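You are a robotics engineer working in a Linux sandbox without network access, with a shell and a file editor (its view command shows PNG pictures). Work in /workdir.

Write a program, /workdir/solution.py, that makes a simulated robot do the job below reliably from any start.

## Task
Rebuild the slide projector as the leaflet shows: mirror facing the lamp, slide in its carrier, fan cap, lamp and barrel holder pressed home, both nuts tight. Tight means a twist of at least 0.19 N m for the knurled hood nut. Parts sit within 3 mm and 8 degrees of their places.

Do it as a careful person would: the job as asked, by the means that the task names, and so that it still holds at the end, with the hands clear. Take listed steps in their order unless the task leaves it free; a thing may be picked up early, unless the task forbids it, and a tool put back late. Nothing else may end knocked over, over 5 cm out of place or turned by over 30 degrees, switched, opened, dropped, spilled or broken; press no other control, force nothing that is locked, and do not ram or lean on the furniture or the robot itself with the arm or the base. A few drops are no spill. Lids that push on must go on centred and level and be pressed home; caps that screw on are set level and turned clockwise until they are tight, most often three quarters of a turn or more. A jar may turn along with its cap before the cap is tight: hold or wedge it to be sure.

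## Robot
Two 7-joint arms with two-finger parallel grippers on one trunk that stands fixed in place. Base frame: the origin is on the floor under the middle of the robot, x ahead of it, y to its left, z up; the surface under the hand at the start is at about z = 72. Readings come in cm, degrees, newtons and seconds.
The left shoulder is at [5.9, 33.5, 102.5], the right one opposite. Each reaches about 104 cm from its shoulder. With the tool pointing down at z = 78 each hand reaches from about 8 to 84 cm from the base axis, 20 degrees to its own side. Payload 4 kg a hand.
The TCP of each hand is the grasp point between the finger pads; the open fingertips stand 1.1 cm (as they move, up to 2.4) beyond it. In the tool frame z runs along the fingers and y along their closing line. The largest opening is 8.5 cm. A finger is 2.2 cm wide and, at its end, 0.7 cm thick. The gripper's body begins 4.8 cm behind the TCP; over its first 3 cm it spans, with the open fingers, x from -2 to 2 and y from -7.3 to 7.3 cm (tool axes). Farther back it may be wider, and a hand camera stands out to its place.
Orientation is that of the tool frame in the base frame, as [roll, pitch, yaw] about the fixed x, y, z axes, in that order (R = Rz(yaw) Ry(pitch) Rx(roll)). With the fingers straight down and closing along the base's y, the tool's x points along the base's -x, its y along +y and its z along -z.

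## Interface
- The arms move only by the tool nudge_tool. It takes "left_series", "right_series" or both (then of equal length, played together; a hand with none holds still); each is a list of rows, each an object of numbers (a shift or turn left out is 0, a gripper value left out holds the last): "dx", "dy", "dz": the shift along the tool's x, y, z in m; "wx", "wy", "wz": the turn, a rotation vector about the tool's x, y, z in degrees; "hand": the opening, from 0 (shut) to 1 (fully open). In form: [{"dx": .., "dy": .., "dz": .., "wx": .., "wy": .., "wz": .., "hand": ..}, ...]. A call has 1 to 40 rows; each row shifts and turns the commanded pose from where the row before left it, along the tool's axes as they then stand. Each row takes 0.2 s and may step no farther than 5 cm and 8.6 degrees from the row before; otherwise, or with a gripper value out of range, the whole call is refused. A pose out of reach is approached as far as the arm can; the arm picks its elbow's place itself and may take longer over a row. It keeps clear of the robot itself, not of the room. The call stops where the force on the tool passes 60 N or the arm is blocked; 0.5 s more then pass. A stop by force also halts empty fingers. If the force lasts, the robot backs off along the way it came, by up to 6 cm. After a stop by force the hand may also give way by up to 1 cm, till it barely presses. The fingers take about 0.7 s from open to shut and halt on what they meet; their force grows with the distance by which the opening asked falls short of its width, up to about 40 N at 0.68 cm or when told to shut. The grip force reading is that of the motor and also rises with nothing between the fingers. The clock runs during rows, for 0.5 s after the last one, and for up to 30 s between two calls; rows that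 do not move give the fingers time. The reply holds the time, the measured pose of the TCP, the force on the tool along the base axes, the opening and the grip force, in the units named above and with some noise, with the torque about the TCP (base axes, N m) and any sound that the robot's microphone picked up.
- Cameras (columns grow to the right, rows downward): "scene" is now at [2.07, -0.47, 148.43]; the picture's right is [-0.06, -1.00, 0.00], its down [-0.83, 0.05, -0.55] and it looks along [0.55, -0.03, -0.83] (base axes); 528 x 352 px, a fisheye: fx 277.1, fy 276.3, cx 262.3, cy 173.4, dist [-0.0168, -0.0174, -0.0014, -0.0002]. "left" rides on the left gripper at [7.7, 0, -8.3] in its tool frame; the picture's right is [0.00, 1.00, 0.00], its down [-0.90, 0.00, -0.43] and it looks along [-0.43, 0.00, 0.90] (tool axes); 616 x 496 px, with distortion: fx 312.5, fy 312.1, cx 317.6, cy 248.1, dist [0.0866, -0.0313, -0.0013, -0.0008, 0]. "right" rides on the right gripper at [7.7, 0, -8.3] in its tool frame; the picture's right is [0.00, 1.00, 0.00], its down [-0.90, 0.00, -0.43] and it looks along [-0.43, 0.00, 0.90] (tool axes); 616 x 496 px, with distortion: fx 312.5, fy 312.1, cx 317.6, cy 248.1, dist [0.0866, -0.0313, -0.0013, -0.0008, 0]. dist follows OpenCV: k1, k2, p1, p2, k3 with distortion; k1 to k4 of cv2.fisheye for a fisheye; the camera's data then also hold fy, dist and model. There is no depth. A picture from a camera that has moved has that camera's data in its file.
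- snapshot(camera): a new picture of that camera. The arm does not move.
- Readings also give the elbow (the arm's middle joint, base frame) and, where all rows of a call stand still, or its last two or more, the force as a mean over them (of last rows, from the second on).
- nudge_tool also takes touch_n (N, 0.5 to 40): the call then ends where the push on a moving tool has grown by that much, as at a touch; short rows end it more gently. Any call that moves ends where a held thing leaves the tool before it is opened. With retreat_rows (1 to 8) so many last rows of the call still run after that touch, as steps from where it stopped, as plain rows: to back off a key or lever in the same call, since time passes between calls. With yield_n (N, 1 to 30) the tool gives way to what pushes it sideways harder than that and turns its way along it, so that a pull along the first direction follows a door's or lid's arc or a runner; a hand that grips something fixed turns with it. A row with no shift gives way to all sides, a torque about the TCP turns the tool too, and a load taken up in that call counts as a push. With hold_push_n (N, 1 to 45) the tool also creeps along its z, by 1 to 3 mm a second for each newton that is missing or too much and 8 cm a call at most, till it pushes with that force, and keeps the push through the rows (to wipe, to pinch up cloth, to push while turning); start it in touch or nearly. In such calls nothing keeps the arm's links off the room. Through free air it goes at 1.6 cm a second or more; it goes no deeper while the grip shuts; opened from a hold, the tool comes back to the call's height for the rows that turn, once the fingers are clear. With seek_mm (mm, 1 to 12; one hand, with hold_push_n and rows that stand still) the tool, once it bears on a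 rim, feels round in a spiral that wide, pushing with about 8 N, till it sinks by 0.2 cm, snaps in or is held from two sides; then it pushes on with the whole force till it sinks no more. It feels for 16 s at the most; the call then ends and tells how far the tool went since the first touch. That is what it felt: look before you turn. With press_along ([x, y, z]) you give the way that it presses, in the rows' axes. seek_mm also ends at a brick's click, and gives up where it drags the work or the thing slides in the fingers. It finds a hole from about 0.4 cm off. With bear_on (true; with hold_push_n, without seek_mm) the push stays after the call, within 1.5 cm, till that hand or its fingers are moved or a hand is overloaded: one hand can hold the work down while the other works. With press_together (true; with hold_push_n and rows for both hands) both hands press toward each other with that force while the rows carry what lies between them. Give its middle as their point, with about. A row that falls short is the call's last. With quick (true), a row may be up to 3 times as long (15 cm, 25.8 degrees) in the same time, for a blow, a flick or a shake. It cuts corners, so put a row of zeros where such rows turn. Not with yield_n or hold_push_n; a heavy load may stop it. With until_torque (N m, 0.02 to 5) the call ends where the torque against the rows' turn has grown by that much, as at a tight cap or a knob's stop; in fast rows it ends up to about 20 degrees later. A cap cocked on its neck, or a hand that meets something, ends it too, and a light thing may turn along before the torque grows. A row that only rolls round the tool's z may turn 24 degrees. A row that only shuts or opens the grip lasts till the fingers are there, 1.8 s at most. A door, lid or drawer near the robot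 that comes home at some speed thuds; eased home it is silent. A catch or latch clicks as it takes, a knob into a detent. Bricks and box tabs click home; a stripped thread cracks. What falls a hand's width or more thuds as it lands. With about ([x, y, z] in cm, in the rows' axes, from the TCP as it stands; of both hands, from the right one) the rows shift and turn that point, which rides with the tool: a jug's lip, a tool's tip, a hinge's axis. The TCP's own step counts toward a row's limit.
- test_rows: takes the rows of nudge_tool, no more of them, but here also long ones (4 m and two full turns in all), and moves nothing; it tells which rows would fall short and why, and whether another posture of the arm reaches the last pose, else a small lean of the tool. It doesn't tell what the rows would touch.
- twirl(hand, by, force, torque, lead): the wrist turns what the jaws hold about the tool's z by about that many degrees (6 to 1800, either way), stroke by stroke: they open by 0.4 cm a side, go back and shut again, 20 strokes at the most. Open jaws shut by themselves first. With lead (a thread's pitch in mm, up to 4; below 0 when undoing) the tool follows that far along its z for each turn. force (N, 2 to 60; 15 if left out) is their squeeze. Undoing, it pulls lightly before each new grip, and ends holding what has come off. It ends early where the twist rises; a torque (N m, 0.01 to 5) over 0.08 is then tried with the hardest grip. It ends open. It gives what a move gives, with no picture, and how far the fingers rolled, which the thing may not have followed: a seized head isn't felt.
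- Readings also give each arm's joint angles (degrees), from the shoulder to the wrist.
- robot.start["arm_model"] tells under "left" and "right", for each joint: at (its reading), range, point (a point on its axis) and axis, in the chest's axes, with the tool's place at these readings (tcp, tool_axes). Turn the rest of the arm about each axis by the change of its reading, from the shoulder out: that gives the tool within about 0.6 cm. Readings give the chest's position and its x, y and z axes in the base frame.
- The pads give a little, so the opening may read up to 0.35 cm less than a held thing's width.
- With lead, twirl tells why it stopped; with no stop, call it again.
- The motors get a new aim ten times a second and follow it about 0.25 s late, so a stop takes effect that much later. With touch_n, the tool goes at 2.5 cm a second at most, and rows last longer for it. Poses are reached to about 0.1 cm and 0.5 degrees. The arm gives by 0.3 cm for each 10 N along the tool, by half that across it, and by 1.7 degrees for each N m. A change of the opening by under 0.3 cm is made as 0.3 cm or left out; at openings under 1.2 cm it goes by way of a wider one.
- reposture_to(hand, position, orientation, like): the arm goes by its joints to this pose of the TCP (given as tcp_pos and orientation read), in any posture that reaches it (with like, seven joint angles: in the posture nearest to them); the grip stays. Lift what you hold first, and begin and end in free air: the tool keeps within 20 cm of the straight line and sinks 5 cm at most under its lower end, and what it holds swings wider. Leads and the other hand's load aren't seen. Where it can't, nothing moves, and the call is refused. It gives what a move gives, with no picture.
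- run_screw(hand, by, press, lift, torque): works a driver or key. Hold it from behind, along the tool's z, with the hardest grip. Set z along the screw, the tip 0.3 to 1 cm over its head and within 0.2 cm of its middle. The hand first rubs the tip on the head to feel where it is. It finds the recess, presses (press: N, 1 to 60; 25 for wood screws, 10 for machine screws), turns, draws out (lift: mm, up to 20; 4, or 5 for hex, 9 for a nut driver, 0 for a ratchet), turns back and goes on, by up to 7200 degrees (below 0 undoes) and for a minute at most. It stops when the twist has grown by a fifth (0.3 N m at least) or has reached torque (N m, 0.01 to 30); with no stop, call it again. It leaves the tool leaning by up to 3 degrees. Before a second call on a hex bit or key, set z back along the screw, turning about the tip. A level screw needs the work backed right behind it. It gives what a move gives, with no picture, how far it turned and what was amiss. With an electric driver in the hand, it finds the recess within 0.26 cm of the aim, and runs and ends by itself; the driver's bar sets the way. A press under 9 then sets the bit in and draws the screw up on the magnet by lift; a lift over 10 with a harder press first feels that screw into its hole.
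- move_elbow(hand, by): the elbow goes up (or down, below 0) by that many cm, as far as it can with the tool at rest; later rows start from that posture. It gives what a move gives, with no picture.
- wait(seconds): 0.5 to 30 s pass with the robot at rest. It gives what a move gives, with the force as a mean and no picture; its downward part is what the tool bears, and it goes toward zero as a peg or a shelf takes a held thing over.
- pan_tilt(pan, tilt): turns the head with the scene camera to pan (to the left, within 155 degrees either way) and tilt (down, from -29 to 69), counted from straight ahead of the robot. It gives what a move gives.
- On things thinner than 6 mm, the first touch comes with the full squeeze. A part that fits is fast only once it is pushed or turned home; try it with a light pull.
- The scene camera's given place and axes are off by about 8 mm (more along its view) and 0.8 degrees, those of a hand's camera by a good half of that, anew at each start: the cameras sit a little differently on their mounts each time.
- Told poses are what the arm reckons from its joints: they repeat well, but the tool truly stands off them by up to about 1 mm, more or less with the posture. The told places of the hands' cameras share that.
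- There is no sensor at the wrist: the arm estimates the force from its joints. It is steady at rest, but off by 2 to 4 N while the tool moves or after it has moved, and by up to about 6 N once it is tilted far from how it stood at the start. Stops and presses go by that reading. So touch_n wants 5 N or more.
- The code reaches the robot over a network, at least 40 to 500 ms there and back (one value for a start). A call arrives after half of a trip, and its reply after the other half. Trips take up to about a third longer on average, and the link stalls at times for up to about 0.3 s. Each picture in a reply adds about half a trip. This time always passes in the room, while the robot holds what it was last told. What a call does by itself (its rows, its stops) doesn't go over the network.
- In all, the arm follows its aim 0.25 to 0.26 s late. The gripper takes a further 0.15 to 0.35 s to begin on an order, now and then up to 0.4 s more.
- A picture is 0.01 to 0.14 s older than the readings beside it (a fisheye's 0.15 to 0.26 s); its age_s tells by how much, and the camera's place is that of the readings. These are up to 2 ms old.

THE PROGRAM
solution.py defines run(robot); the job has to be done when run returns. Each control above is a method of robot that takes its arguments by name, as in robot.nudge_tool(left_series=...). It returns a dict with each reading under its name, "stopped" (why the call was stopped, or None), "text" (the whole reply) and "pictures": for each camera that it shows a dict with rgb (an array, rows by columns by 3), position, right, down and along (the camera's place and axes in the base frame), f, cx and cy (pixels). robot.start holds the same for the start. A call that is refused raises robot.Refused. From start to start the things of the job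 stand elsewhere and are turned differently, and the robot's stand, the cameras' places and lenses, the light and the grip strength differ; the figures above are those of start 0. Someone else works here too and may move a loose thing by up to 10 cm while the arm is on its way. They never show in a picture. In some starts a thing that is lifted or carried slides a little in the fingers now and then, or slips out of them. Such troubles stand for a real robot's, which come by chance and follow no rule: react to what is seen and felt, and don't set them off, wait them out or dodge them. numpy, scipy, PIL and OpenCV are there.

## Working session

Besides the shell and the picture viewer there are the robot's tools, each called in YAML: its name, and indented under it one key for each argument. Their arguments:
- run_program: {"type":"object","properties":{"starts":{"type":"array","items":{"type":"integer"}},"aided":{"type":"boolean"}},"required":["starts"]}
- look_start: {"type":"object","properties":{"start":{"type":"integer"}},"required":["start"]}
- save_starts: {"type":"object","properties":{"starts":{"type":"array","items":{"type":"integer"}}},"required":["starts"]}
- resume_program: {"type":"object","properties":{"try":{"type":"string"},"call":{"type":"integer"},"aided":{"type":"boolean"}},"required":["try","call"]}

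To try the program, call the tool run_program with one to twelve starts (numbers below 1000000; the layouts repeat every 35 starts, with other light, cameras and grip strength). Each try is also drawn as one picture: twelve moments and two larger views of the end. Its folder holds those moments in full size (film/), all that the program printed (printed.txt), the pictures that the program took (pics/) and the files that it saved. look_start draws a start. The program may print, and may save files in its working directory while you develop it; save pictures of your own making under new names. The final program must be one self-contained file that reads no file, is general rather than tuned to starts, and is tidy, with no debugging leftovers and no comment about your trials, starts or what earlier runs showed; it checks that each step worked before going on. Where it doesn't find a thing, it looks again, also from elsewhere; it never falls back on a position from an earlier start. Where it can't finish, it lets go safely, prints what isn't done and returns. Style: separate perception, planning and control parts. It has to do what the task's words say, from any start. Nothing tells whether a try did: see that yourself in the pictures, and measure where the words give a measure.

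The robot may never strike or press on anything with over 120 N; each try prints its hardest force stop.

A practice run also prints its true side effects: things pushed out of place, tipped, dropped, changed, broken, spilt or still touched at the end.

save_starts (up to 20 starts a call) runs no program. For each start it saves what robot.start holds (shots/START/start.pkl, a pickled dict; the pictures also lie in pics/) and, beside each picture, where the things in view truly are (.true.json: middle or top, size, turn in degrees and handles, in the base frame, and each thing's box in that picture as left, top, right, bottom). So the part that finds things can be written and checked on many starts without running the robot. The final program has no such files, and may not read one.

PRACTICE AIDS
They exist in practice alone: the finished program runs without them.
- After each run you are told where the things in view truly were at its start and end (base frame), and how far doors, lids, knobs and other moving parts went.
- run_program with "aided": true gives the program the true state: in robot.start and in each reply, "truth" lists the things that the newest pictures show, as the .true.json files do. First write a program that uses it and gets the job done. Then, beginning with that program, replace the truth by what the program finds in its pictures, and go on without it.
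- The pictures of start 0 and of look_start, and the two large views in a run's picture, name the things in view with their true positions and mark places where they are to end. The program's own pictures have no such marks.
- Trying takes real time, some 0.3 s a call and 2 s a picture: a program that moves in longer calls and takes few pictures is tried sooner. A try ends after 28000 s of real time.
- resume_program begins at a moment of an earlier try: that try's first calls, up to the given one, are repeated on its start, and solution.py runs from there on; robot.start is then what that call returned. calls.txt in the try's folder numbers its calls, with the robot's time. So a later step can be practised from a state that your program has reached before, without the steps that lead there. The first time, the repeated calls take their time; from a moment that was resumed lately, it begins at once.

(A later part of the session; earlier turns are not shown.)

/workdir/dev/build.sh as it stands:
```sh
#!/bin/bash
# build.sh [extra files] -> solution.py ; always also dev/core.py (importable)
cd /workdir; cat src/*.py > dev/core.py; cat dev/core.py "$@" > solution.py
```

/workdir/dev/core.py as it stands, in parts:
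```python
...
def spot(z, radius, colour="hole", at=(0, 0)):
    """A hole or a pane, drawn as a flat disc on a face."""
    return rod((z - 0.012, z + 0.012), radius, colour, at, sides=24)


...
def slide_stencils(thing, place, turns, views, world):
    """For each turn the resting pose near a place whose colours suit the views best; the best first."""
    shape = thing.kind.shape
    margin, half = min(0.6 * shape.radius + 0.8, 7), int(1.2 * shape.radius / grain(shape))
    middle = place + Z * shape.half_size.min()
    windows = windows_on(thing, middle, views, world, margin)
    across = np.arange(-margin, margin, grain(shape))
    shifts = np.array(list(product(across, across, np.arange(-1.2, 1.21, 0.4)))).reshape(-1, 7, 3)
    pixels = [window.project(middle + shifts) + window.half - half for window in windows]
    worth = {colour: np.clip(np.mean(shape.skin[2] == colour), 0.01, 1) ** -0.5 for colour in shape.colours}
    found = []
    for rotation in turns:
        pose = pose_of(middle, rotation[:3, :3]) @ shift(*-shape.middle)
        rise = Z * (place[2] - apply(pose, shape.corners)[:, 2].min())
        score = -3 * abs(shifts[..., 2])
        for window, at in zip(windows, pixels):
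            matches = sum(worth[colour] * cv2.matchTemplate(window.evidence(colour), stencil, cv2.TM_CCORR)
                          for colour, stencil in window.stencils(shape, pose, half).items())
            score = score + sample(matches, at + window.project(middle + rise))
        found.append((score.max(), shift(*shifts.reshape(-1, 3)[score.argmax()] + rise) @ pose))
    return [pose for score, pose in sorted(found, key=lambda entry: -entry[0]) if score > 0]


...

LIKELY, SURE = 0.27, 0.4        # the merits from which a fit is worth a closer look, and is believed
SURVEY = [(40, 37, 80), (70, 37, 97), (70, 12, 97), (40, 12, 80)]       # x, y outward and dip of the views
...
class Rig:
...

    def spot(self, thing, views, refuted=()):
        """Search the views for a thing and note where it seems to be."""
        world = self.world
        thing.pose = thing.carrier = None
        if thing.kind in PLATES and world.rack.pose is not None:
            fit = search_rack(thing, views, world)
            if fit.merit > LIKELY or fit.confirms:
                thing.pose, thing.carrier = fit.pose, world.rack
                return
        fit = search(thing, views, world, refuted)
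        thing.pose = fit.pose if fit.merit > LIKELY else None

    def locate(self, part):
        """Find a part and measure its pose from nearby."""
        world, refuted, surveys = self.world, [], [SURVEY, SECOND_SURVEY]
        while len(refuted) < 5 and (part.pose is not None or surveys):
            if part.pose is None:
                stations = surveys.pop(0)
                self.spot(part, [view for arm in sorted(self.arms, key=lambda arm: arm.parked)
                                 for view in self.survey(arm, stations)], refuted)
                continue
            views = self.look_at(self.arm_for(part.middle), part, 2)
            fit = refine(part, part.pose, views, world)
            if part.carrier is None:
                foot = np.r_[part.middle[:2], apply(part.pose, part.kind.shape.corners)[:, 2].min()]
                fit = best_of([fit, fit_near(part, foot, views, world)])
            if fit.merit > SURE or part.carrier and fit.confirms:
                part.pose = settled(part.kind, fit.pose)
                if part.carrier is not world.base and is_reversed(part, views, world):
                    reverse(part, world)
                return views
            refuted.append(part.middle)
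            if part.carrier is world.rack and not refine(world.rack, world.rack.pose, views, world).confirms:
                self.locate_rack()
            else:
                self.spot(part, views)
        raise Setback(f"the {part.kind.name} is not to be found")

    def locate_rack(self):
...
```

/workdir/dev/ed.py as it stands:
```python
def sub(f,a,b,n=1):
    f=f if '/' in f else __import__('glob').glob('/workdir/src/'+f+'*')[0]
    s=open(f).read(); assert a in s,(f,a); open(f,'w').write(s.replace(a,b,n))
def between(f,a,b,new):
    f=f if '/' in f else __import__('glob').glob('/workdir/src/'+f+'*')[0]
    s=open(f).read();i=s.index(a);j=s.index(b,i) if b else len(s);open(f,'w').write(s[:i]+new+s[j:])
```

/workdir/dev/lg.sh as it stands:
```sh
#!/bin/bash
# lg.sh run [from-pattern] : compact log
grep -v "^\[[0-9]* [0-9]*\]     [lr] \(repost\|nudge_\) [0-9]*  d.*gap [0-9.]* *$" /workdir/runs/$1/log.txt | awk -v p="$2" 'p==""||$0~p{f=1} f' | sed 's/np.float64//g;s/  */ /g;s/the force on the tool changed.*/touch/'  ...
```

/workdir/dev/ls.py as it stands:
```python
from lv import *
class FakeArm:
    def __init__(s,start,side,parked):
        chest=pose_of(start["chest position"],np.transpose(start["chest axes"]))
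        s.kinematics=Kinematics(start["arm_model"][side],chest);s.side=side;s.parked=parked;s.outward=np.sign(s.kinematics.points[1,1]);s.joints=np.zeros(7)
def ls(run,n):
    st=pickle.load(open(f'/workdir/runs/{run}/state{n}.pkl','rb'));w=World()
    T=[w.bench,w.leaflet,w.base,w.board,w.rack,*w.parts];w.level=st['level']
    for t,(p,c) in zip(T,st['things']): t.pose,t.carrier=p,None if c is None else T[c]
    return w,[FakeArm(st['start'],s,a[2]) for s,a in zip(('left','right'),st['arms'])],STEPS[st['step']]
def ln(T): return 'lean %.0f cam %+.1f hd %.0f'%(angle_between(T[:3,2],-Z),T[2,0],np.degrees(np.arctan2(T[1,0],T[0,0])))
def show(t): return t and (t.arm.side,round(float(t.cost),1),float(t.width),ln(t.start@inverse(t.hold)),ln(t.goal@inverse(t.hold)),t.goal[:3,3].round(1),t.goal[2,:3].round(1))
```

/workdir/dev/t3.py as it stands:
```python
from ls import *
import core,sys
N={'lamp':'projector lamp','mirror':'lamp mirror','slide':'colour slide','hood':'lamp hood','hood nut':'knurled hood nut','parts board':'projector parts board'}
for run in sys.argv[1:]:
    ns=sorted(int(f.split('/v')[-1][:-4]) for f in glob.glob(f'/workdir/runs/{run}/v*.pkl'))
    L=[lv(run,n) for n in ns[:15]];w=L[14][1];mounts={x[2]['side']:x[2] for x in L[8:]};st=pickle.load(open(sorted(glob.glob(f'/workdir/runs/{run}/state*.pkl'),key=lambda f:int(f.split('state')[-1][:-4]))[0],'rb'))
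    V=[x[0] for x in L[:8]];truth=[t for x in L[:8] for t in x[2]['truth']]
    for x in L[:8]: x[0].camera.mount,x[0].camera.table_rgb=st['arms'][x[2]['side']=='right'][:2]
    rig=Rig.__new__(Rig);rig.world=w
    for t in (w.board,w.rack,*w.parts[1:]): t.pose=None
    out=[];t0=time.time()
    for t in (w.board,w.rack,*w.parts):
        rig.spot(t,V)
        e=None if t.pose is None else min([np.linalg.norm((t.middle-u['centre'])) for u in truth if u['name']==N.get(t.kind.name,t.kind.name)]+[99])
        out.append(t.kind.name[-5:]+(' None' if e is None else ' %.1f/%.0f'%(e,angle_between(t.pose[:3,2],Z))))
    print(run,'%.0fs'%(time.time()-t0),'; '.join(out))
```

View /workdir/dev/m.png

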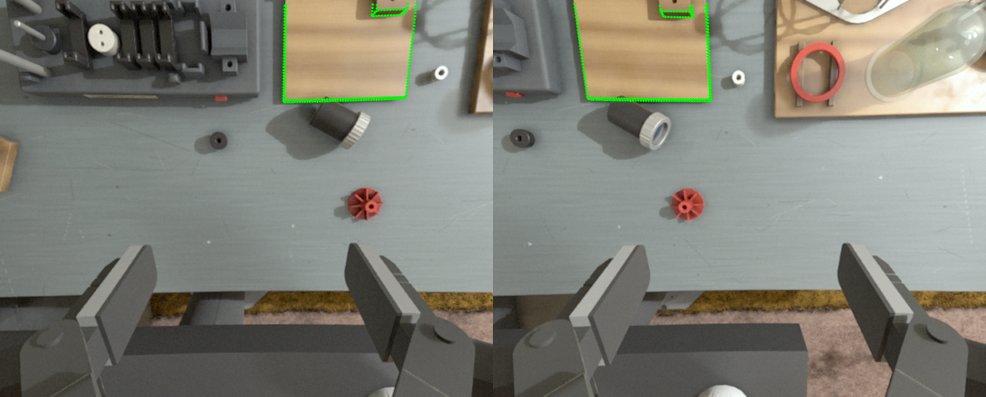

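```bash
cd /workdir && PYTHONPATH=dev python3 - <<'E'
from ed import *
sub('40','''        score = -3 * abs(shifts[..., 2])
''','''        score = 0
''')
sub('40','''        found.append((score.max()''','''        score = score * (1 - 0.12 * abs(shifts[..., 2]))
        found.append((score.max()''')
sub('75','''LIKELY, SURE = 0.27, 0.4        # the merits from which a fit is worth a closer look, and is believed''','''FAINT, LIKELY, SURE = 0.15, 0.3, 0.4        # merits: worth a look if there is no better, worth a look, believed''')
sub('75','def spot(self, thing, views, refuted=()):','def spot(self, thing, views, refuted=(), least=FAINT):')
sub('75','fit.pose if fit.merit > LIKELY else None','fit.pose if fit.merit > least else None')
sub('75','''            else:
                self.spot(part, views)
''','''            else:
                self.spot(part, views, refuted[:-1], LIKELY)
''')
E
dev/build.sh dev/dbg.py; cd dev; python3 t3.py 021_start5 021_start6 021_start9 021_start1 021_start2 021_start3 021_start4 021_start8 | sed 's/ [a-z ]* 0\.[012]\/[0-9]*;//g'
```

```text
021_start5 17s  rack 99.0/0; d nut 0.1/5
021_start6 13s d nut 0.3/1; d nut 0.1/4
021_start9 15s d nut 0.1/4
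021_start1 13s d nut 0.2/3
021_start2 14s arrel 1.4/94; d nut 0.1/4
021_start3 16s d nut 0.1/5
021_start4 16s d nut 0.1/3
021_start8 17s d nut 0.1/4
```

run_program:
  starts: [1,2,3,4,5,6,9,10]
  aided: true

```text
start 1: the program ran to its end; ended at 1853 s after 760 calls; force stops 0; side effects: none; picture: runs/022_start1/film.png
truly, at the start (base frame, cm): lamp mirror middle [58.0, 37.0, 75.7], turned -116.0 degrees; brass-framed lens middle [54.0, 28.7, 75.7], turned -116.0 degrees; green heat filter middle [59.4, 39.8, 75.7], turned -116.0 degrees; steel-framed lens middle [55.3, 31.5, 75.7], turned -116.0 degrees; fan wheel middle [73.9, 12.1, 73.2], turned -134.0 degrees; slide carrier middle [48.4, -24.0, 74.3], turned 99.0 degrees; colour slide middle [56.7, 34.3, 75.7], turned -116.0 degrees; lens barrel middle [66.3, -17.3, 75.2], turned -35.0 degrees; lamp hood middle [79.3, 35.0, 76.9], turned 109.0 degrees; fan cap middle [43.1, 17.4, 72.6], turned 21.0 degrees; projector lamp middle [81.1, -27.3, 73.2], turned 95.0 degrees; barrel holder middle [67.8, -6.7, 72.7], turned -4.0 degrees; knurled hood nut middle [79.6, -32.4, 72.7], turned -105.0 degrees; knurled hood nut middle [34.2, -8.7, 72.7], turned -31.0 degrees; lens rack middle [56.7, 34.3, 73.3], turned -116.0 degrees; projector base middle [59.3, 6.7, 77.9], turned -90.0 degrees
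truly, at the end (base frame, cm): slide carrier middle [59.5, 0.0, 77.3], turned 90.0 degrees; colour slide middle [59.6, -0.1, 78.5], turned -90.0 degrees; lens barrel middle [59.4, -4.9, 78.5], turned -90.0 degrees; lamp hood middle [59.6, 11.0, 79.9], turned -90.0 degrees; barrel holder middle [59.5, -4.4, 78.6], turned -90.0 degrees; knurled hood nut middle [56.1, 17.8, 83.6], turned 172.0 degrees; knurled hood nut middle [62.9, 17.8, 83.6], turned -19.0 degrees; glass globe middle [56.2, -51.0, 78.8], turned -90.0 degrees; lock lever middle [54.0, 52.3, 74.1], turned -90.0 degrees; lock bolt middle [54.0, 62.4, 74.8], turned -90.0 degrees; globe gasket middle [56.2, -41.2, 74.2], turned -90.0 degrees; lock parts board middle [59.5, 57.5, 72.9], turned -90.0 degrees; wire guard middle [66.0, -46.0, 79.7], turned -90.0 degrees; lens rack middle [56.7, 34.3, 73.3], turned -116.0 degrees; light base middle [61.8, -66.0, 75.9], turned -90.0 degrees; light parts board middle [61.2, -66.0, 73.6], turned -90.0 degrees
Setback: the lamp does not go in.
The projector is rebuilt.

start 2: the program ran to its end; ended at 1808 s after 829 calls; force stops 0; side effects: none; picture: runs/022_start2/film.png
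truly, at the start (base frame, cm): lamp mirror middle [50.9, 23.2, 75.7], turned -85.0 degrees; brass-framed lens middle [51.6, 13.9, 75.7], turned -85.0 degrees; green heat filter middle [50.6, 26.3, 75.7], turned -85.0 degrees; steel-framed lens middle [51.4, 17.0, 75.7], turned -85.0 degrees; fan wheel middle [46.1, -42.3, 73.2], turned 136.0 degrees; slide carrier middle [40.1, -36.2, 74.3], turned -90.0 degrees; colour slide middle [51.1, 20.1, 75.7], turned -85.0 degrees; lens barrel middle [75.8, -30.8, 75.6], turned -96.0 degrees; lamp hood middle [75.6, 19.9, 76.9], turned 62.0 degrees; fan cap middle [43.0, -26.6, 72.6], turned 106.0 degrees; projector lamp middle [69.9, -14.9, 73.2], turned -171.0 degrees; barrel holder middle [69.6, -44.4, 73.5], turned -65.0 degrees; knurled hood nut middle [77.5, -18.8, 72.7], turned -16.0 degrees; knurled hood nut middle [59.6, -33.2, 73.7], turned -152.0 degrees; lens rack middle [51.1, 20.1, 73.3], turned -85.0 degrees; lock lever middle [54.0, 37.3, 74.1], turned -90.0 degrees
truly, at the end (base frame, cm): lens barrel middle [59.4, -19.9, 78.5], turned -90.0 degrees; lamp hood middle [59.6, -4.1, 79.9], turned -90.0 degrees; barrel holder middle [59.6, -19.4, 78.6], turned -90.0 degrees; knurled hood nut middle [56.2, 2.8, 83.6], turned -169.0 degrees; lock bolt middle [54.0, 47.4, 74.8], turned -90.0 degrees; glass globe middle [56.2, -66.0, 78.8], turned -90.0 degrees; globe gasket middle [56.2, -56.2, 74.2], turned -90.0 degrees; lock lever middle [54.0, 37.3, 74.1], turned -90.0 degrees; lever cap middle [59.5, 42.0, 73.6], turned -90.0 degrees; lock parts board middle [59.5, 42.5, 72.9], turned -90.0 degrees; lock plate middle [57.8, 65.0, 76.1], turned -90.0 degrees; post cap middle [59.5, 36.5, 73.6], turned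 -90.0 degrees; wire guard middle [66.0, -61.0, 79.7], turned -90.0 degrees; lock cover screw middle [65.2, 41.0, 73.8], turned -90.0 degrees; lock cover screw middle [65.2, 36.0, 73.8], turned -90.0 degrees; lens rack middle [51.1, 20.1, 73.3], turned -85.0 degrees
Setback: the lamp is not in the fingers.
Setback: the lens barrel is not to be found.
Setback: the lens barrel does not go in.
The projector is rebuilt.

start 3: the program ran to its end; ended at 713 s after 279 calls; force stops 0; side effects: none; picture: runs/022_start3/film.png
truly, at the start (base frame, cm): lamp mirror middle [53.1, 40.3, 75.7], turned -106.0 degrees; brass-framed lens middle [50.5, 31.4, 75.7], turned -106.0 degrees; green heat filter middle [54.0, 43.3, 75.7], turned -106.0 degrees; steel-framed lens middle [51.4, 34.4, 75.7], turned -106.0 degrees; fan wheel middle [41.3, -16.9, 73.2], turned 102.0 degrees; slide carrier middle [41.4, 4.3, 74.3], turned 158.0 degrees; colour slide middle [52.2, 37.3, 75.7], turned -106.0 degrees; lens barrel middle [57.0, -20.9, 75.2], turned -152.0 degrees; lamp hood middle [73.3, 17.7, 76.9], turned 98.0 degrees; fan cap middle [69.0, 3.3, 72.6], turned -88.0 degrees; projector lamp middle [66.1, -21.9, 74.2], turned -108.0 degrees; barrel holder middle [75.7, 2.2, 72.7], turned 97.0 degrees; knurled hood nut middle [82.2, -28.0, 72.7], turned -95.0 degrees; knurled hood nut middle [76.1, -6.4, 72.7], turned 164.0 degrees; lens rack middle [52.2, 37.3, 73.3], turned -106.0 degrees; projector base middle [59.3, 6.8, 77.9], turned -90.0 degrees
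truly, at the end (base frame, cm): lamp mirror middle [53.1, 40.3, 75.7], turned -106.0 degrees; brass-framed lens middle [50.5, 31.4, 75.7], turned -106.0 degrees; green heat filter middle [54.0, 43.3, 75.7], turned -106.0 degrees; steel-framed lens middle [51.4, 34.4, 75.7], turned -106.0 degrees; fan wheel middle [59.5, 16.9, 77.4], turned -178.0 degrees; slide carrier middle [41.4, 4.3, 74.3], turned 158.0 degrees; colour slide middle [52.2, 37.3, 75.7], turned -106.0 degrees; lens barrel middle [57.1, -21.2, 75.2], turned -151.0 degrees; lamp hood middle [73.3, 17.7, 76.9], turned 98.0 degrees; fan cap middle [59.5, 16.8, 79.3], turned -43.0 degrees; projector lamp middle [60.3, 13.4, 77.8], turned -117.0 degrees; barrel holder middle [75.7, 2.2, 72.7], turned 97.0 degrees; glass globe middle [56.2, -51.0, 78.8], turned -90.0 degrees; lock lever middle [54.0, 52.4, 74.1], turned -90.0 degrees; globe gasket middle [56.2, -41.2, 74.2], turned -90.0 degrees; lock bolt middle [54.0, 62.4, 74.8], turned -90.0 degrees
Setback: the left arm stopped on its way.
Setback: there is no way to take hold of the lamp.
Setback: there is no way to take hold of the lamp.
Setback: there is no way to take hold of the lamp.
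Setback: there is no way to take hold of the lamp.
Setback: there is no way to take hold of the lamp.
Setback: there is no way to take hold of the lamp.
Not done: lamp, mirror, brass-framed lens, green heat filter, steel-framed lens, hood, hood nut, hood nut, slide carrier, slide, lens barrel, barrel holder.

start 4: the program ran to its end; ended at 1851 s after 962 calls; force stops 0; side effects: none; picture: runs/022_start4/film.png
truly, at the start (base frame, cm): lamp mirror middle [51.2, 38.2, 75.7], turned -120.0 degrees; brass-framed lens middle [46.5, 30.2, 75.7], turned -120.0 degrees; green heat filter middle [52.8, 40.9, 75.7], turned -120.0 degrees; steel-framed lens middle [48.1, 32.8, 75.7], turned -120.0 degrees; fan wheel middle [66.1, -31.0, 73.2], turned 24.0 degrees; slide carrier middle [59.6, -31.2, 74.3], turned 152.0 degrees; colour slide middle [49.7, 35.5, 75.7], turned -120.0 degrees; lens barrel middle [74.4, 6.9, 74.2], turned -50.0 degrees; lamp hood middle [74.3, 30.3, 76.9], turned 106.0 degrees; fan cap middle [78.8, -4.9, 72.6], turned -159.0 degrees; projector lamp middle [69.5, -4.5, 73.2], turned 85.0 degrees; barrel holder middle [77.8, -17.5, 73.7], turned 27.0 degrees; knurled hood nut middle [56.1, -25.1, 73.7], turned 97.0 degrees; knurled hood nut middle [58.0, -12.6, 73.7], turned -86.0 degrees; lens rack middle [49.7, 35.5, 73.3], turned -120.0 degrees; lock lever middle [54.0, 52.3, 74.1], turned -90.0 degrees
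truly, at the end (base frame, cm): slide carrier middle [59.6, -31.2, 74.3], turned 152.0 degrees; colour slide middle [49.6, 35.5, 75.7], turned -120.0 degrees; lens barrel middle [74.4, 6.9, 74.2], turned -50.0 degrees; lamp hood middle [59.5, 11.0, 79.9], turned -90.0 degrees; barrel holder middle [77.8, -17.5, 73.7], turned 27.0 degrees; glass globe middle [56.2, -51.0, 78.8], turned -90.0 degrees; lock lever middle [54.0, 52.3, 74.1], turned -90.0 degrees; lens rack middle [49.6, 35.5, 73.3], turned -120.0 degrees; globe gasket middle [56.2, -41.2, 74.2], turned -90.0 degrees; lock bolt middle [54.0, 62.4, 74.8], turned -90.0 degrees; lock parts board middle [59.5, 57.5, 72.9], turned -90.0 degrees; wire guard middle [66.0, -46.0, 79.7], turned -90.0 degrees; light base middle [61.8, -66.0, 75.9], turned -90.0 degrees; light parts board middle [61.2, -66.0, 73.6], turned -90.0 degrees
Setback: the hood nut is not to be found.
Setback: the hood nut is not to be found.
Setback: the hood nut is not to be found.
Setback: the hood nut is not to be found.
Setback: the hood nut is not to be found.
Setback: the hood nut is not to be found.
Not done: hood nut, slide carrier, slide, lens barrel, barrel holder.

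start 5: the program ran to its end; ended at 1534 s after 650 calls; force stops 0; side effects: none; picture: runs/022_start5/film.png
truly, at the start (base frame, cm): lamp mirror middle [53.8, 29.7, 75.7], turned -105.0 degrees; brass-framed lens middle [51.4, 20.8, 75.7], turned -105.0 degrees; green heat filter middle [54.7, 32.7, 75.7], turned -105.0 degrees; steel-framed lens middle [52.2, 23.8, 75.7], turned -105.0 degrees; fan wheel middle [60.3, -41.4, 73.2], turned 175.0 degrees; slide carrier middle [41.8, -29.0, 74.3], turned 72.0 degrees; colour slide middle [53.0, 26.8, 75.7], turned -105.0 degrees; lens barrel middle [43.6, -7.5, 74.2], turned -175.0 degrees; lamp hood middle [67.3, 25.3, 76.9], turned -91.0 degrees; fan cap middle [54.5, -23.9, 73.6], turned -111.0 degrees; projector lamp middle [47.0, -41.1, 73.2], turned 73.0 degrees; barrel holder middle [72.5, -14.2, 72.7], turned 156.0 degrees; knurled hood nut middle [66.6, -1.1, 72.7], turned 111.0 degrees; knurled hood nut middle [43.5, -21.4, 72.7], turned -24.0 degrees; post cap middle [54.5, 41.5, 73.6], turned -90.0 degrees; lock cover screw middle [60.2, 41.0, 73.8], turned -90.0 degrees
truly, at the end (base frame, cm): slide carrier middle [54.5, -10.0, 77.3], turned 90.0 degrees; colour slide middle [54.6, -10.0, 78.5], turned -90.0 degrees; lens barrel middle [54.5, -14.9, 78.5], turned -90.0 degrees; lamp hood middle [54.5, 0.9, 79.9], turned -90.0 degrees; barrel holder middle [54.5, -14.4, 78.6], turned -90.0 degrees; knurled hood nut middle [51.1, 7.8, 83.6], turned 78.0 degrees; knurled hood nut middle [57.9, 7.8, 83.6], turned -63.0 degrees; glass globe middle [51.2, -61.0, 78.8], turned -90.0 degrees; lock bolt middle [49.0, 52.4, 74.8], turned -90.0 degrees; globe gasket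 middle [51.2, -51.2, 74.2], turned -90.0 degrees; lock lever middle [49.0, 42.3, 74.1], turned -90.0 degrees; lock parts board middle [54.5, 47.5, 72.9], turned -90.0 degrees; wire guard middle [61.0, -56.0, 79.7], turned -90.0 degrees; lock plate middle [52.8, 70.0, 76.1], turned -90.0 degrees; lens rack middle [53.0, 26.8, 73.3], turned -105.0 degrees; light base middle [56.8, -76.0, 75.9], turned -90.0 degrees
Setback: the fan wheel is not in the fingers.
Setback: the lens barrel is not in the fingers.
The projector is rebuilt.

start 6: the program ran to its end; ended at 1615 s after 705 calls; force stops 0; side effects: none; picture: runs/022_start6/film.png
truly, at the start (base frame, cm): lamp mirror middle [56.4, 20.4, 75.7], turned -83.0 degrees; brass-framed lens middle [57.5, 11.2, 75.7], turned -83.0 degrees; green heat filter middle [56.0, 23.5, 75.7], turned -83.0 degrees; steel-framed lens middle [57.1, 14.3, 75.7], turned -83.0 degrees; fan wheel middle [76.2, -18.4, 73.2], turned -82.0 degrees; slide carrier middle [53.9, -0.7, 74.3], turned 151.0 degrees; colour slide middle [56.8, 17.4, 75.7], turned -83.0 degrees; lens barrel middle [78.2, -5.9, 74.2], turned -39.0 degrees; lamp hood middle [92.5, 20.8, 76.9], turned -15.0 degrees; fan cap middle [50.9, -33.3, 72.6], turned 163.0 degrees; projector lamp middle [54.8, -40.0, 73.2], turned 150.0 degrees; barrel holder middle [69.8, -47.3, 72.7], turned -110.0 degrees; knurled hood nut middle [72.3, -41.6, 73.7], turned -69.0 degrees; lens rack middle [56.8, 17.4, 73.3], turned -83.0 degrees; projector base middle [64.3, -8.2, 77.9], turned -90.0 degrees; projector parts board middle [71.7, -34.1, 73.4], turned -89.0 degrees
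truly, at the end (base frame, cm): slide carrier middle [64.6, -14.9, 77.3], turned -90.0 degrees; colour slide middle [64.5, -14.9, 78.5], turned -90.0 degrees; lens barrel middle [64.5, -19.9, 78.5], turned -90.0 degrees; lamp hood middle [64.5, -4.0, 79.9], turned -90.0 degrees; barrel holder middle [64.6, -19.4, 78.6], turned -90.0 degrees; knurled hood nut middle [67.9, 2.8, 83.6], turned 80.0 degrees; lock bolt middle [59.0, 47.4, 74.8], turned -90.0 degrees; glass globe middle [61.2, -66.0, 78.8], turned -90.0 degrees; globe gasket middle [61.2, -56.2, 74.2], turned -90.0 degrees; lock lever middle [59.0, 37.4, 74.1], turned -90.0 degrees; lock plate middle [62.8, 65.0, 76.1], turned -90.0 degrees; lock parts board middle [64.5, 42.5, 72.9], turned -90.0 degrees; wire guard middle [71.0, -61.0, 79.7], turned -90.0 degrees
Setback: the base is no longer where it was.
The projector is rebuilt.

start 9: the program ran to its end; ended at 1712 s after 745 calls; force stops 0; side effects: none; picture: runs/022_start9/film.png
truly, at the start (base frame, cm): lamp mirror middle [48.7, 31.7, 75.7], turned -112.0 degrees; brass-framed lens middle [45.2, 23.1, 75.7], turned -112.0 degrees; green heat filter middle [49.8, 34.6, 75.7], turned -112.0 degrees; steel-framed lens middle [46.4, 25.9, 75.7], turned -112.0 degrees; fan wheel middle [39.0, -28.3, 73.2], turned 140.0 degrees; slide carrier middle [80.0, -38.3, 74.3], turned 98.0 degrees; colour slide middle [47.5, 28.8, 75.7], turned -112.0 degrees; lens barrel middle [50.5, -23.1, 74.2], turned -120.0 degrees; lamp hood middle [71.9, 31.0, 76.9], turned -92.0 degrees; fan cap middle [56.2, -36.1, 72.6], turned 108.0 degrees; projector lamp middle [78.9, -4.8, 73.2], turned 40.0 degrees; barrel holder middle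 [83.2, -31.2, 72.7], turned 105.0 degrees; knurled hood nut middle [48.3, -7.2, 72.7], turned -167.0 degrees; knurled hood nut middle [72.2, -2.7, 72.7], turned -125.0 degrees; projector parts board middle [66.0, -24.2, 73.4], turned -90.0 degrees; projector base middle [59.3, 1.8, 77.9], turned -90.0 degrees
truly, at the end (base frame, cm): slide carrier middle [59.5, -5.0, 77.3], turned -90.0 degrees; colour slide middle [59.5, -5.0, 78.5], turned -90.0 degrees; lens barrel middle [59.4, -9.9, 78.5], turned -90.0 degrees; lamp hood middle [59.5, 6.0, 79.9], turned -90.0 degrees; barrel holder middle [59.5, -9.4, 78.6], turned -90.0 degrees; glass globe middle [56.2, -56.0, 78.8], turned -90.0 degrees; lock lever middle [54.0, 47.4, 74.1], turned -90.0 degrees; lock bolt middle [54.0, 57.4, 74.8], turned -90.0 degrees; globe gasket middle [56.2, -46.2, 74.2], turned -90.0 degrees; lock parts board middle [59.5, 52.5, 72.9], turned -90.0 degrees; lens rack middle [47.5, 28.8, 73.3], turned -112.0 degrees; wire guard middle [66.0, -51.0, 79.7], turned -90.0 degrees; light base middle [61.8, -71.0, 75.9], turned -90.0 degrees; lock plate middle [57.8, 75.0, 76.1], turned -90.0 degrees
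Setback: the lamp is not in the fingers.
The projector is rebuilt.

start 10: the program ran to its end; ended at 1774 s after 671 calls; force stops 0; side effects: none; picture: runs/022_start10/film.png
truly, at the start (base frame, cm): lamp mirror middle [53.3, 35.9, 75.7], turned -82.0 degrees; brass-framed lens middle [54.6, 26.7, 75.7], turned -82.0 degrees; green heat filter middle [52.8, 38.9, 75.7], turned -82.0 degrees; steel-framed lens middle [54.2, 29.7, 75.7], turned -82.0 degrees; fan wheel middle [86.9, -28.6, 73.2], turned -68.0 degrees; slide carrier middle [47.0, 10.1, 74.3], turned -77.0 degrees; colour slide middle [53.7, 32.8, 75.7], turned -82.0 degrees; lens barrel middle [71.2, 1.0, 74.2], turned -36.0 degrees; lamp hood middle [71.5, 30.5, 76.9], turned -81.0 degrees; fan cap middle [69.0, 15.3, 72.6], turned 180.0 degrees; projector lamp middle [76.3, -10.1, 73.2], turned -93.0 degrees; barrel holder middle [70.4, -34.3, 73.5], turned -44.0 degrees; knurled hood nut middle [42.1, 0.4, 72.7], turned -118.0 degrees; knurled hood nut middle [56.2, -23.7, 73.7], turned -15.0 degrees; projector base middle [59.3, 1.7, 77.9], turned -90.0 degrees; lock lever middle [54.0, 47.3, 74.1], turned -90.0 degrees
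truly, at the end (base frame, cm): green heat filter middle [59.6, 0.1, 78.5], turned -90.0 degrees; steel-framed lens middle [59.6, -2.1, 78.5], turned -90.0 degrees; slide carrier middle [59.5, -5.0, 77.3], turned 90.0 degrees; colour slide middle [59.5, -5.1, 78.5], turned -90.0 degrees; lens barrel middle [59.6, -9.9, 78.5], turned -90.0 degrees; lamp hood middle [59.5, 5.9, 79.9], turned -90.0 degrees; barrel holder middle [59.5, -9.4, 78.6], turned -90.0 degrees; glass globe middle [56.2, -56.0, 78.8], turned -90.0 degrees; lock lever middle [54.0, 47.3, 74.1], turned -90.0 degrees; lock bolt middle [54.0, 57.4, 74.8], turned -90.0 degrees; globe gasket middle [56.2, -46.2, 74.2], turned -90.0 degrees; lock parts board middle [59.5, 52.5, 72.9], turned -90.0 degrees; lens rack middle [53.7, 32.8, 73.3], turned -82.0 degrees; wire guard middle [66.0, -51.0, 79.7], turned -90.0 degrees; light base middle [61.8, -71.0, 75.9], turned -90.0 degrees; lock plate middle [57.8, 75.0, 76.1], turned -90.0 degrees
The projector is rebuilt.
```

```bash
cd /workdir/dev; echo S3; ./lg.sh 022_start3 "== lamp" 200 | head -24; echo S4; ./lg.sh 022_start4 "== hood nut" 170 | grep -v "near" | head -42
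```

```text
S3
[147 295] == lamp real 259
[155 311] refine [152, 155] sup 0.72 seen 948 col 0.44 ft 1.0 m 0.63 [-0. -0.04 0.08 -4. -0.01 -0.69]
[155 311] near sup 0.72 seen 954 col 0.46 ft 1.0 m 0.65 [ 68.34 -22.48 74.16 -120.17 11.55 118.59]
[155 311] located lamp [ 68.34 -22.48 74.14 -119.61 11.5 119.09] off goal [ 6.6 -32.15 -4.48] 111.5 true-fit [-0. 0.05 0.06]
[155 311] plan False ('right', (9.8), (6.6), 'lean 2 cam -0.0 hd -103', 'lean 0 cam +0.0 hd 90')
[155 311] - grasp
[158 331] refine [158] sup 0.77 seen 501 col 0.61 ft 1.0 m 0.76 [ 0. -0.01 -0. -0.02 -0.17 -0.15]
[160 335] r nudge_ 4 {'touch_n': 12} d [ 0.01 0.05 -4.83] miss [-0.01 -0.01 0.02 0.01 -0. 0.2 ] F [-2.2 -0.7 1. ] gap 7.84 
[161 336] r nudge_ 5 {'touch_n': 7} d [-0.03 0.02 -1.24] miss [-0.04 0.01 -0.02 0.01 -0. 0.2 ] F [-0.5 -1.4 1.2] gap 7.84 
[165 340] hand v165 sup 0.64 seen 731 col 0.44 ft 1.0 m 0.56 [-0.11 0.02 0.01 0.02 -1.32 -0.19] true-fit [ 0.01 -0.07 0.05]
[165 340] - set_down
[170 353] hand v170 sup 0.59 seen 707 col 0.66 ft 1.0 m 0.60 [-0.04 0.02 0.11 -0.03 -7.18 0.12] true-fit [-0.04 0.17 0.14]
[171 356] r nudge_ 3 {'touch_n': 12} d [-0.03 -0.09 -3.15] miss [ 0.01 0.01 0. 0.2 0.2 -0.2 ] F [ 0.5 -2.3 -0.1] gap 6.59 
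[172 357] r nudge_ 5 {'touch_n': 7} d [ 0.04 0.03 -0.96] miss [ 0.05 0.04 0.14 0.1 0.2 -0.1 ] F [-1.5 -1.1 4.7] gap 6.59 
[172 357] part in base frame [ 18.19 -21.31 1.01 -69.18 69.64 69.11]
[172 357] - let_go
[174 360] == lamp real 304
[181 369] refine [178, 181] sup 0.78 seen 858 col 0.59 ft 1.0 m 0.79 [-0.05 -0.07 0.25 3.58 1.61 -0.9 ]
[181 369] near sup 0.78 seen 858 col 0.59 ft 1.0 m 0.79 [ 38.2 -11.52 73.29 3.59 91.77 2.02]
[181 369] located lamp [ 38.2 -11.52 73.21 3.52 89.94 2.04] off goal [-19. -21.76 -5.41] 118.6 true-fit [-0. -0.04 -0.01]
[181 369] plan True ('right', (6.2), (2.3), 'lean 45 cam +0.7 hd -177', 'lean 45 cam -0.7 hd -90')
[181 369] - grasp
[184 381] refine [184] sup 0.85 seen 457 col 0.70 ft 1.0 m 0.82 [ 0.02 -0.02 -0.03 -0.02 -0.08 0.33]
[186 386] r nudge_ 4 {'touch_n': 12} d [-0.01 0.04 -4.9 ] miss [-0.04 0.01 -0.04 -0.06 0.11 0.15] F [ 1.4 -0.5 -0.7] gap 3.55 
S4
[369 680] == hood nut real 471
[378 699] refine [375, 378] sup 0.78 seen 505 col 0.40 ft 1.0 m 0.63 [-0.07 -0.05 -0.03 -2.12 0.81 -0.59]
[378 699] located hood nut [ 56.13 -25.06 72.94 0. 0. -1.4 ] off goal [ -6.59 -42.82 -9.86] 0.1 true-fit [-0.03 -0.04 0.03]
[378 699] plan False ('right', (0.8), (2.4), 'lean 0 cam -0.0 hd 29', 'lean 0 cam +0.0 hd 75')
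[378 699] - grasp
[381 706] refine [381] sup 0.72 seen 250 col 0.35 ft 1.0 m 0.49 [-0.01 -0.03 0.01 0.01 0.02 0.03]
[383 710] r nudge_ 4 {'touch_n': 12} d [ 0.02 -0.04 -4.86] miss [ 0.01 -0.04 -0.05 -0. -0. -0.13] F [ 0.6 -0.5 -0.5] gap 3.64 
[384 712] r nudge_ 5 {'touch_n': 7} d [-0.02 0. -1.18] miss [-0.01 -0.04 -0.03 -0. -0. -0.13] F [ 0.1 -0.6 -0.5] gap 3.64 
[388 715] hand v388 sup 0.69 seen 272 col -0.15 ft 1.0 m 0.20 [ 0.04 -0. -0.05 -0.03 2.24 0.04] true-fit [-0.01 -0.02 -0.02]
[388 715] - set_down
[391 719] hand v391 sup 0.75 seen 268 col 0.43 ft 1.0 m 0.57 [ 0.02 -0. -0.01 -0. 0.09 0.43] true-fit [ 0.02 -0.08 0. ]
[392 721] r nudge_ 3 {'touch_n': 12} d [-0.02 -0.02 -3.25] miss [-0.05 -0.04 -0.05 0.01 -0.06 -0.07] F [-0.1 -1. -0.1] gap 2.34 
[393 723] r nudge_ 5 {'touch_n': 7} d [ 0.09 0.04 -0.68] miss [ 0.04 -0. 0.37 0.11 -0.09 -0.07] F [ 0. -0.9 1.5] gap 2.34 touch
[393 723] part in base frame [ 6.1 -18.41 0.08 0.02 0.19 -15.49]
[393 723] - let_go
[395 726] == hood nut real 496
[402 735] refine [399, 402] sup 0.84 seen 509 col 0.43 ft 1.0 m 0.70 [-0.06 -0.02 -0.04 0.96 -0.1 0.32]
[402 735] located hood nut [ 40.99 0.47 72. 0. 0. -104.75] off goal [-21.73 -17.3 -10.8 ] 0.1 true-fit [ 0.01 -0.07 -0.03]
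[402 735] plan True ('left', (1.3), (2.4), 'lean 0 cam -0.0 hd -75', 'lean 0 cam +0.0 hd -30')
[402 735] - grasp
[406 747] refine [406] sup 0.76 seen 242 col 0.26 ft 1.0 m 0.46 [-0.03 -0.06 -0. 0.36 0.1 -0.01]
[408 752] l nudge_ 4 {'touch_n': 12} d [-0.08 -0.05 -4.83] miss [-0.05 0.03 -0. -0.1 -0.03 -0.14] F [0.6 1. 0.5] gap 3.6 
[409 753] l nudge_ 5 {'touch_n': 7} d [ 0.07 0.07 -1.21] miss [ 0.02 0.1 -0.01 -0.1 -0.03 -0.14] F [1.3 1.6 0.3] gap 3.6 
[413 757] hand v413 sup 0.78 seen 264 col 0.31 ft 1.0 m 0.52 [-0.16 0. 0.15 -0.05 -1.02 0.24] true-fit [ 0.02 -0.06 0.13]
[413 757] - insert
[417 761] hand v417 sup 0.75 seen 255 col 0.03 ft 1.0 m 0.32 [-0.07 -0. 0.07 0.03 -1.11 0.65] true-fit [ 0.13 -0.12 0.31]
[417 761] base sup 0.91 seen 340 col 0.00 ft 1.0 m 0.39 [ 0.11 0.05 -0. -0. 0. -0.49]
[418 763] l nudge_ 2 {'touch_n': 12} d [ 0.2 0.06 -2.72] miss [-0.02 0.07 0.04 0.24 0.32 -0.12] F [0.7 1.4 1.1] gap 2.34 
[420 764] hand v420 sup 0.78 seen 255 col 0.18 ft 1.0 m 0.43 [ 0.01 -0. 0. -0.03 -0.05 0.2 ] true-fit [ 0.09 -0.05 0.2 ]
[420 764] base sup 0.89 seen 655 col 0.00 ft 1.0 m 0.41 [-0.02 -0. 0.01 -0. 0. -0.02]
[422 767] l nudge_ 8 {'touch_n': 7} d [-0.08 0.01 -1.12] miss [-0.08 0.07 0.76 0.33 0.33 -0.3 ] F [0.3 1.3 2.2] gap 2.34 touch
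[423 831] l twirl 0 {'by': 1080, 'force': 15, 'torque': 0.28, 'lead': 1.0} d [-0.07 0.04 -0.25] miss None F [ 1. 1.4 -0.8] gap 3.53 fingers rolled=900.0 strokes=6
[423 831] TEXT ['fingers rolled: 900.0', 'strokes: 6']
[424 891] l twirl 0 {'by': 1080, 'force': 15, 'torque': 0.28, 'lead': 1.0} d [-0.04 0.01 -0.22] miss None F [0.4 1.2 0.8] gap 3.53 fingers rolled=710.0 strokes=5
[424 891] TEXT ['fingers rolled: 710.0', 'strokes: 5']
[425 954] l twirl 0 {'by': 1080, 'force': 15, 'torque': 0.28, 'lead': 1.0} d [ 0.03 -0.01 -0.13] miss None F [0.9 0.8 0. ] gap 3.53 the twist at the wrist rose to the tor
[425 954] TEXT ['fingers rolled: 553.0', 'strokes: 6', 'stopped: the twist at the wrist rose to the torque asked for']
[426 970] l twirl 0 {'by': 60, 'force': 15, 'torque': 0.45, 'lead': 1.0} d [-0.01 -0.03 0.02] miss None F [1.2 2.3 0.2] gap 3.57 fingers rolled=60.0 strokes=2
[426 970] TEXT ['fingers rolled: 60.0', 'strokes: 2']
[427 971] part in base frame [-11.15 3.52 10.73 2.07 -2.85 144.2 ]
[427 971] - let_go
[429 973] == hood nut real 685
```

```bash
cd /workdir/dev && echo S3; ./lg.sh 022_start3 "^.186 " 220 | head -18; grep "^\[19[0-9] " ../runs/022_start3/log.txt | grep repost | cut -c1-250; echo S4; ./lg.sh 022_start4 "^.429 " 170 | head -30; grep "search hood nut" ../runs/022_start4/log.txt | head -2
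```

```text
S3
[186 386] r nudge_ 4 {'touch_n': 12} d [-0.01 0.04 -4.9 ] miss [-0.04 0.01 -0.04 -0.06 0.11 0.15] F [ 1.4 -0.5 -0.7] gap 3.55 
[187 387] r nudge_ 5 {'touch_n': 7} d [ 0.01 0. -1.2 ] miss [-0.03 0.01 -0.04 -0.06 0.11 0.15] F [ 0.3 -1. -0.5] gap 3.55 
[191 390] hand v191 sup 0.80 seen 515 col 0.60 ft 1.0 m 0.79 [-0.04 0. -0.04 1.39 0.62 1.64] true-fit [0. 0.03 0.06]
[191 390] - insert
[196 408] hand v196 sup 0.83 seen 562 col 0.14 ft 1.0 m 0.48 [-0.01 0. 0.01 0.52 0.13 0.45] true-fit [ 0. -0.03 -0.06]
[196 408] base sup 0.70 seen 3634 col 0.00 ft 1.0 m 0.35 [ 0.01 -0.02 0. -0. -0. -0.15]
[197 410] r nudge_ 2 {'touch_n': 12} d [ 0.1 -0.08 -2.79] miss [ 0.06 -0.02 0.05 -0.1 0.06 0.01] F [1. 1. 0.5] gap 2.29 
[199 411] hand v199 sup 0.86 seen 560 col 0.24 ft 1.0 m 0.57 [ 0.02 0. -0.02 0.11 0.07 0.14] true-fit [-0.06 -0.03 -0.08]
[199 411] base sup 0.67 seen 8573 col 0.00 ft 1.0 m 0.33 [-0. -0. 0. -0.02 -0. -0.01]
[201 414] r nudge_ 8 {'touch_n': 7} d [ 0.04 0.05 -0.62] miss [-0. 0.02 1.31 -0.15 0.08 -0.16] F [0.1 1. 2.5] gap 2.29 touch
[201 414] part in base frame [ -3.41 -0. 5.31 -0.23 0.13 179.84]
[202 416] r nudge_ 12 {'hold_push_n': 25} d [-0.04 0.87 -0.65] miss None F [-1.9 6.4 22.8] gap 2.29 right_mean force=[-2.15, 2.75, 19.36]
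[203 417] part in base frame [ -4.41 -0. 4.73 -2.82 0.97 -179.81]
[203 417] - let_go
[205 420] - press_home
[210 436] l nudge_ 2 {'touch_n': 12} d [-0.09 0.02 -2.83] miss [-0.08 -0.02 -0.04 0.17 -0.1 0. ] F [0.9 1. 0.8] gap 0.0 
[211 438] l nudge_ 6 {'touch_n': 7} d [ 0.09 0.06 -1.49] miss [ 0.01 0.04 -0.03 0.17 -0.1 0. ] F [0. 1. 0.7] gap 0.0 
[212 441] l nudge_ 12 {'hold_push_n': 33} d [ 0.1 -0.23 -4.16] miss None F [-7.3 3.4 32.3] gap 0.0 left_mean force=[-2.29, 1.19, 12.01]
[193 406]     r repost 0  d [17.25 20.02  0.08] miss [ 0.01 -0.01  0.04 -0.08  0.03  0.07] F [-0.7  1.5 -0.6] gap 2.29 
S4
[429 973] == hood nut real 685
[436 983] refine [433, 436] sup 0.73 seen 491 col 0.12 ft 1.0 m 0.40 [ 0.24 0.02 -0.03 -2.73 -2.72 -1.1 ]
[436 983] located hood nut [ 62.93 17.82 82.78 -0. -0. 149.32] off goal [ 0.01 0.03 -0.03] 0.1 true-fit [-0.03 -0.02 0.09]
[436 983] == hood nut real 690
[443 998] refine [440, 443] sup 0.81 seen 510 col 0.47 ft 1.0 m 0.70 [ 0.1 -0.05 0.04 -0.72 -5.75 -1.78]
[443 998] near sup 0.80 seen 505 col 0.47 ft 1.0 m 0.69 [ 58.08 -12.51 73.03 2.96 -2.2 -1.14]
[443 998] located hood nut [ 58.05 -12.55 73.03 0. -0. -1.17] off goal [ 1.94 -30.34 -9.78] 0.1 true-fit [-0.05 -0.05 -0.06]
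[443 998] plan True ('left', (1.7), (2.4), 'lean 0 cam -0.0 hd -46', 'lean 0 cam +0.0 hd -30')
[443 998] - grasp
[447 1010] refine [447] sup 0.70 seen 242 col 0.45 ft 1.0 m 0.53 [-0.02 -0.06 -0.02 0.27 0.02 -0.02]
[449 1014] l nudge_ 4 {'touch_n': 12} d [ 0. -0.04 -4.9 ] miss [ 0.01 0.06 -0.04 -0.07 -0.21 0.09] F [2.1 1.1 0.3] gap 3.57 
[450 1015] l nudge_ 5 {'touch_n': 7} d [ 0.03 -0.06 -1.16] miss [ 0.04 -0. 0. -0.07 -0.21 0.09] F [ 1.3 1.9 -0.1] gap 3.57 
[454 1019] hand v454 sup 0.77 seen 264 col 0.43 ft 1.0 m 0.58 [-0.14 -0.01 0.14 0.08 -1. 0.24] true-fit [ 0.06 -0.04 0.14]
[454 1019] - insert
[458 1025] hand v458 sup 0.80 seen 257 col 0.40 ft 1.0 m 0.58 [-0.11 0.01 -0.04 0.04 -0.84 0.12] true-fit [ 0.05 -0.05 0.24]
[458 1025] base sup 0.70 seen 45 col 0.00 ft 1.0 m 0.15 [ 0.09 -0.05 -0.01 -0. 0. -0.04]
[459 1027] l nudge_ 2 {'touch_n': 12} d [ 0.11 -0.08 -2.85] miss [-0.02 0. -0.02 0.12 0.05 0.17] F [0. 2.8 0.5] gap 2.31 
[461 1028] hand v461 sup 0.78 seen 256 col 0.39 ft 1.0 m 0.57 [-0.01 -0. 0. -0.05 -0.27 0.38] true-fit [ 0.09 -0.07 0.34]
[461 1028] base sup 0.69 seen 45 col 0.00 ft 1.0 m 0.15 [ 0. -0. -0. -0. -0. -0.]
[463 1031] l nudge_ 8 {'touch_n': 7} d [-0.03 -0.01 -0.89] miss [-0.03 0.02 0.99 0.22 0.3 -0.21] F [1.1 1.7 0.5] gap 2.31 touch
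[464 1053] l twirl 0 {'by': 1080, 'force': 15, 'torque': 0.28, 'lead': 1.0} d [ 0.02 -0.08 -0.29] miss None F [0.8 1.1 0.1] gap 0.0 the grip shut on nothing fingers rolle
[464 1053] TEXT ['fingers rolled: 190.0', 'strokes: 2', 'stopped: the grip shut on nothing']
[465 1055] l twirl 0 {'by': 60, 'force': 15, 'torque': 0.45, 'lead': 1.0} d [0. 0. 0.] miss None F [0.8 1.2 0.2] gap 0.0 the jaws are shut, and hold nothing fingers rolle
[465 1055] TEXT ['fingers rolled: 0.0', 'strokes: 0', 'stopped: the jaws are shut, and hold nothing']
[466 1056] part in base frame [ -10.97 -3.38 11.25 -0.26 0.33 -130.19]
[466 1056] - let_go
[468 1059] == hood nut real 733
[475 1069] refine [472, 475] sup 0.20 seen 496 col -0.93 ft 1.0 m 0.00 [ 0.39 0.32 0.55 16.48 -5.68 -0.66]
[475 1069] near sup 0.00 seen 0 col 0.00 ft 1.0 m 0.00 None
[475 1069] near sup 0.00 seen 0 col 0.00 ft 1.0 m 0.00 None
[45 103]  search hood nut sup 0.86 seen 323 col 0.37 ft 1.0 m 0.63 [ 56.19 -25.    72.97   2.94   0.13   0.14]
[45 103]  search hood nut sup 0.78 seen 343 col 0.41 ft 1.0 m 0.60 [ 57.98 -12.46  72.99   3.63   3.7    0.45]
```

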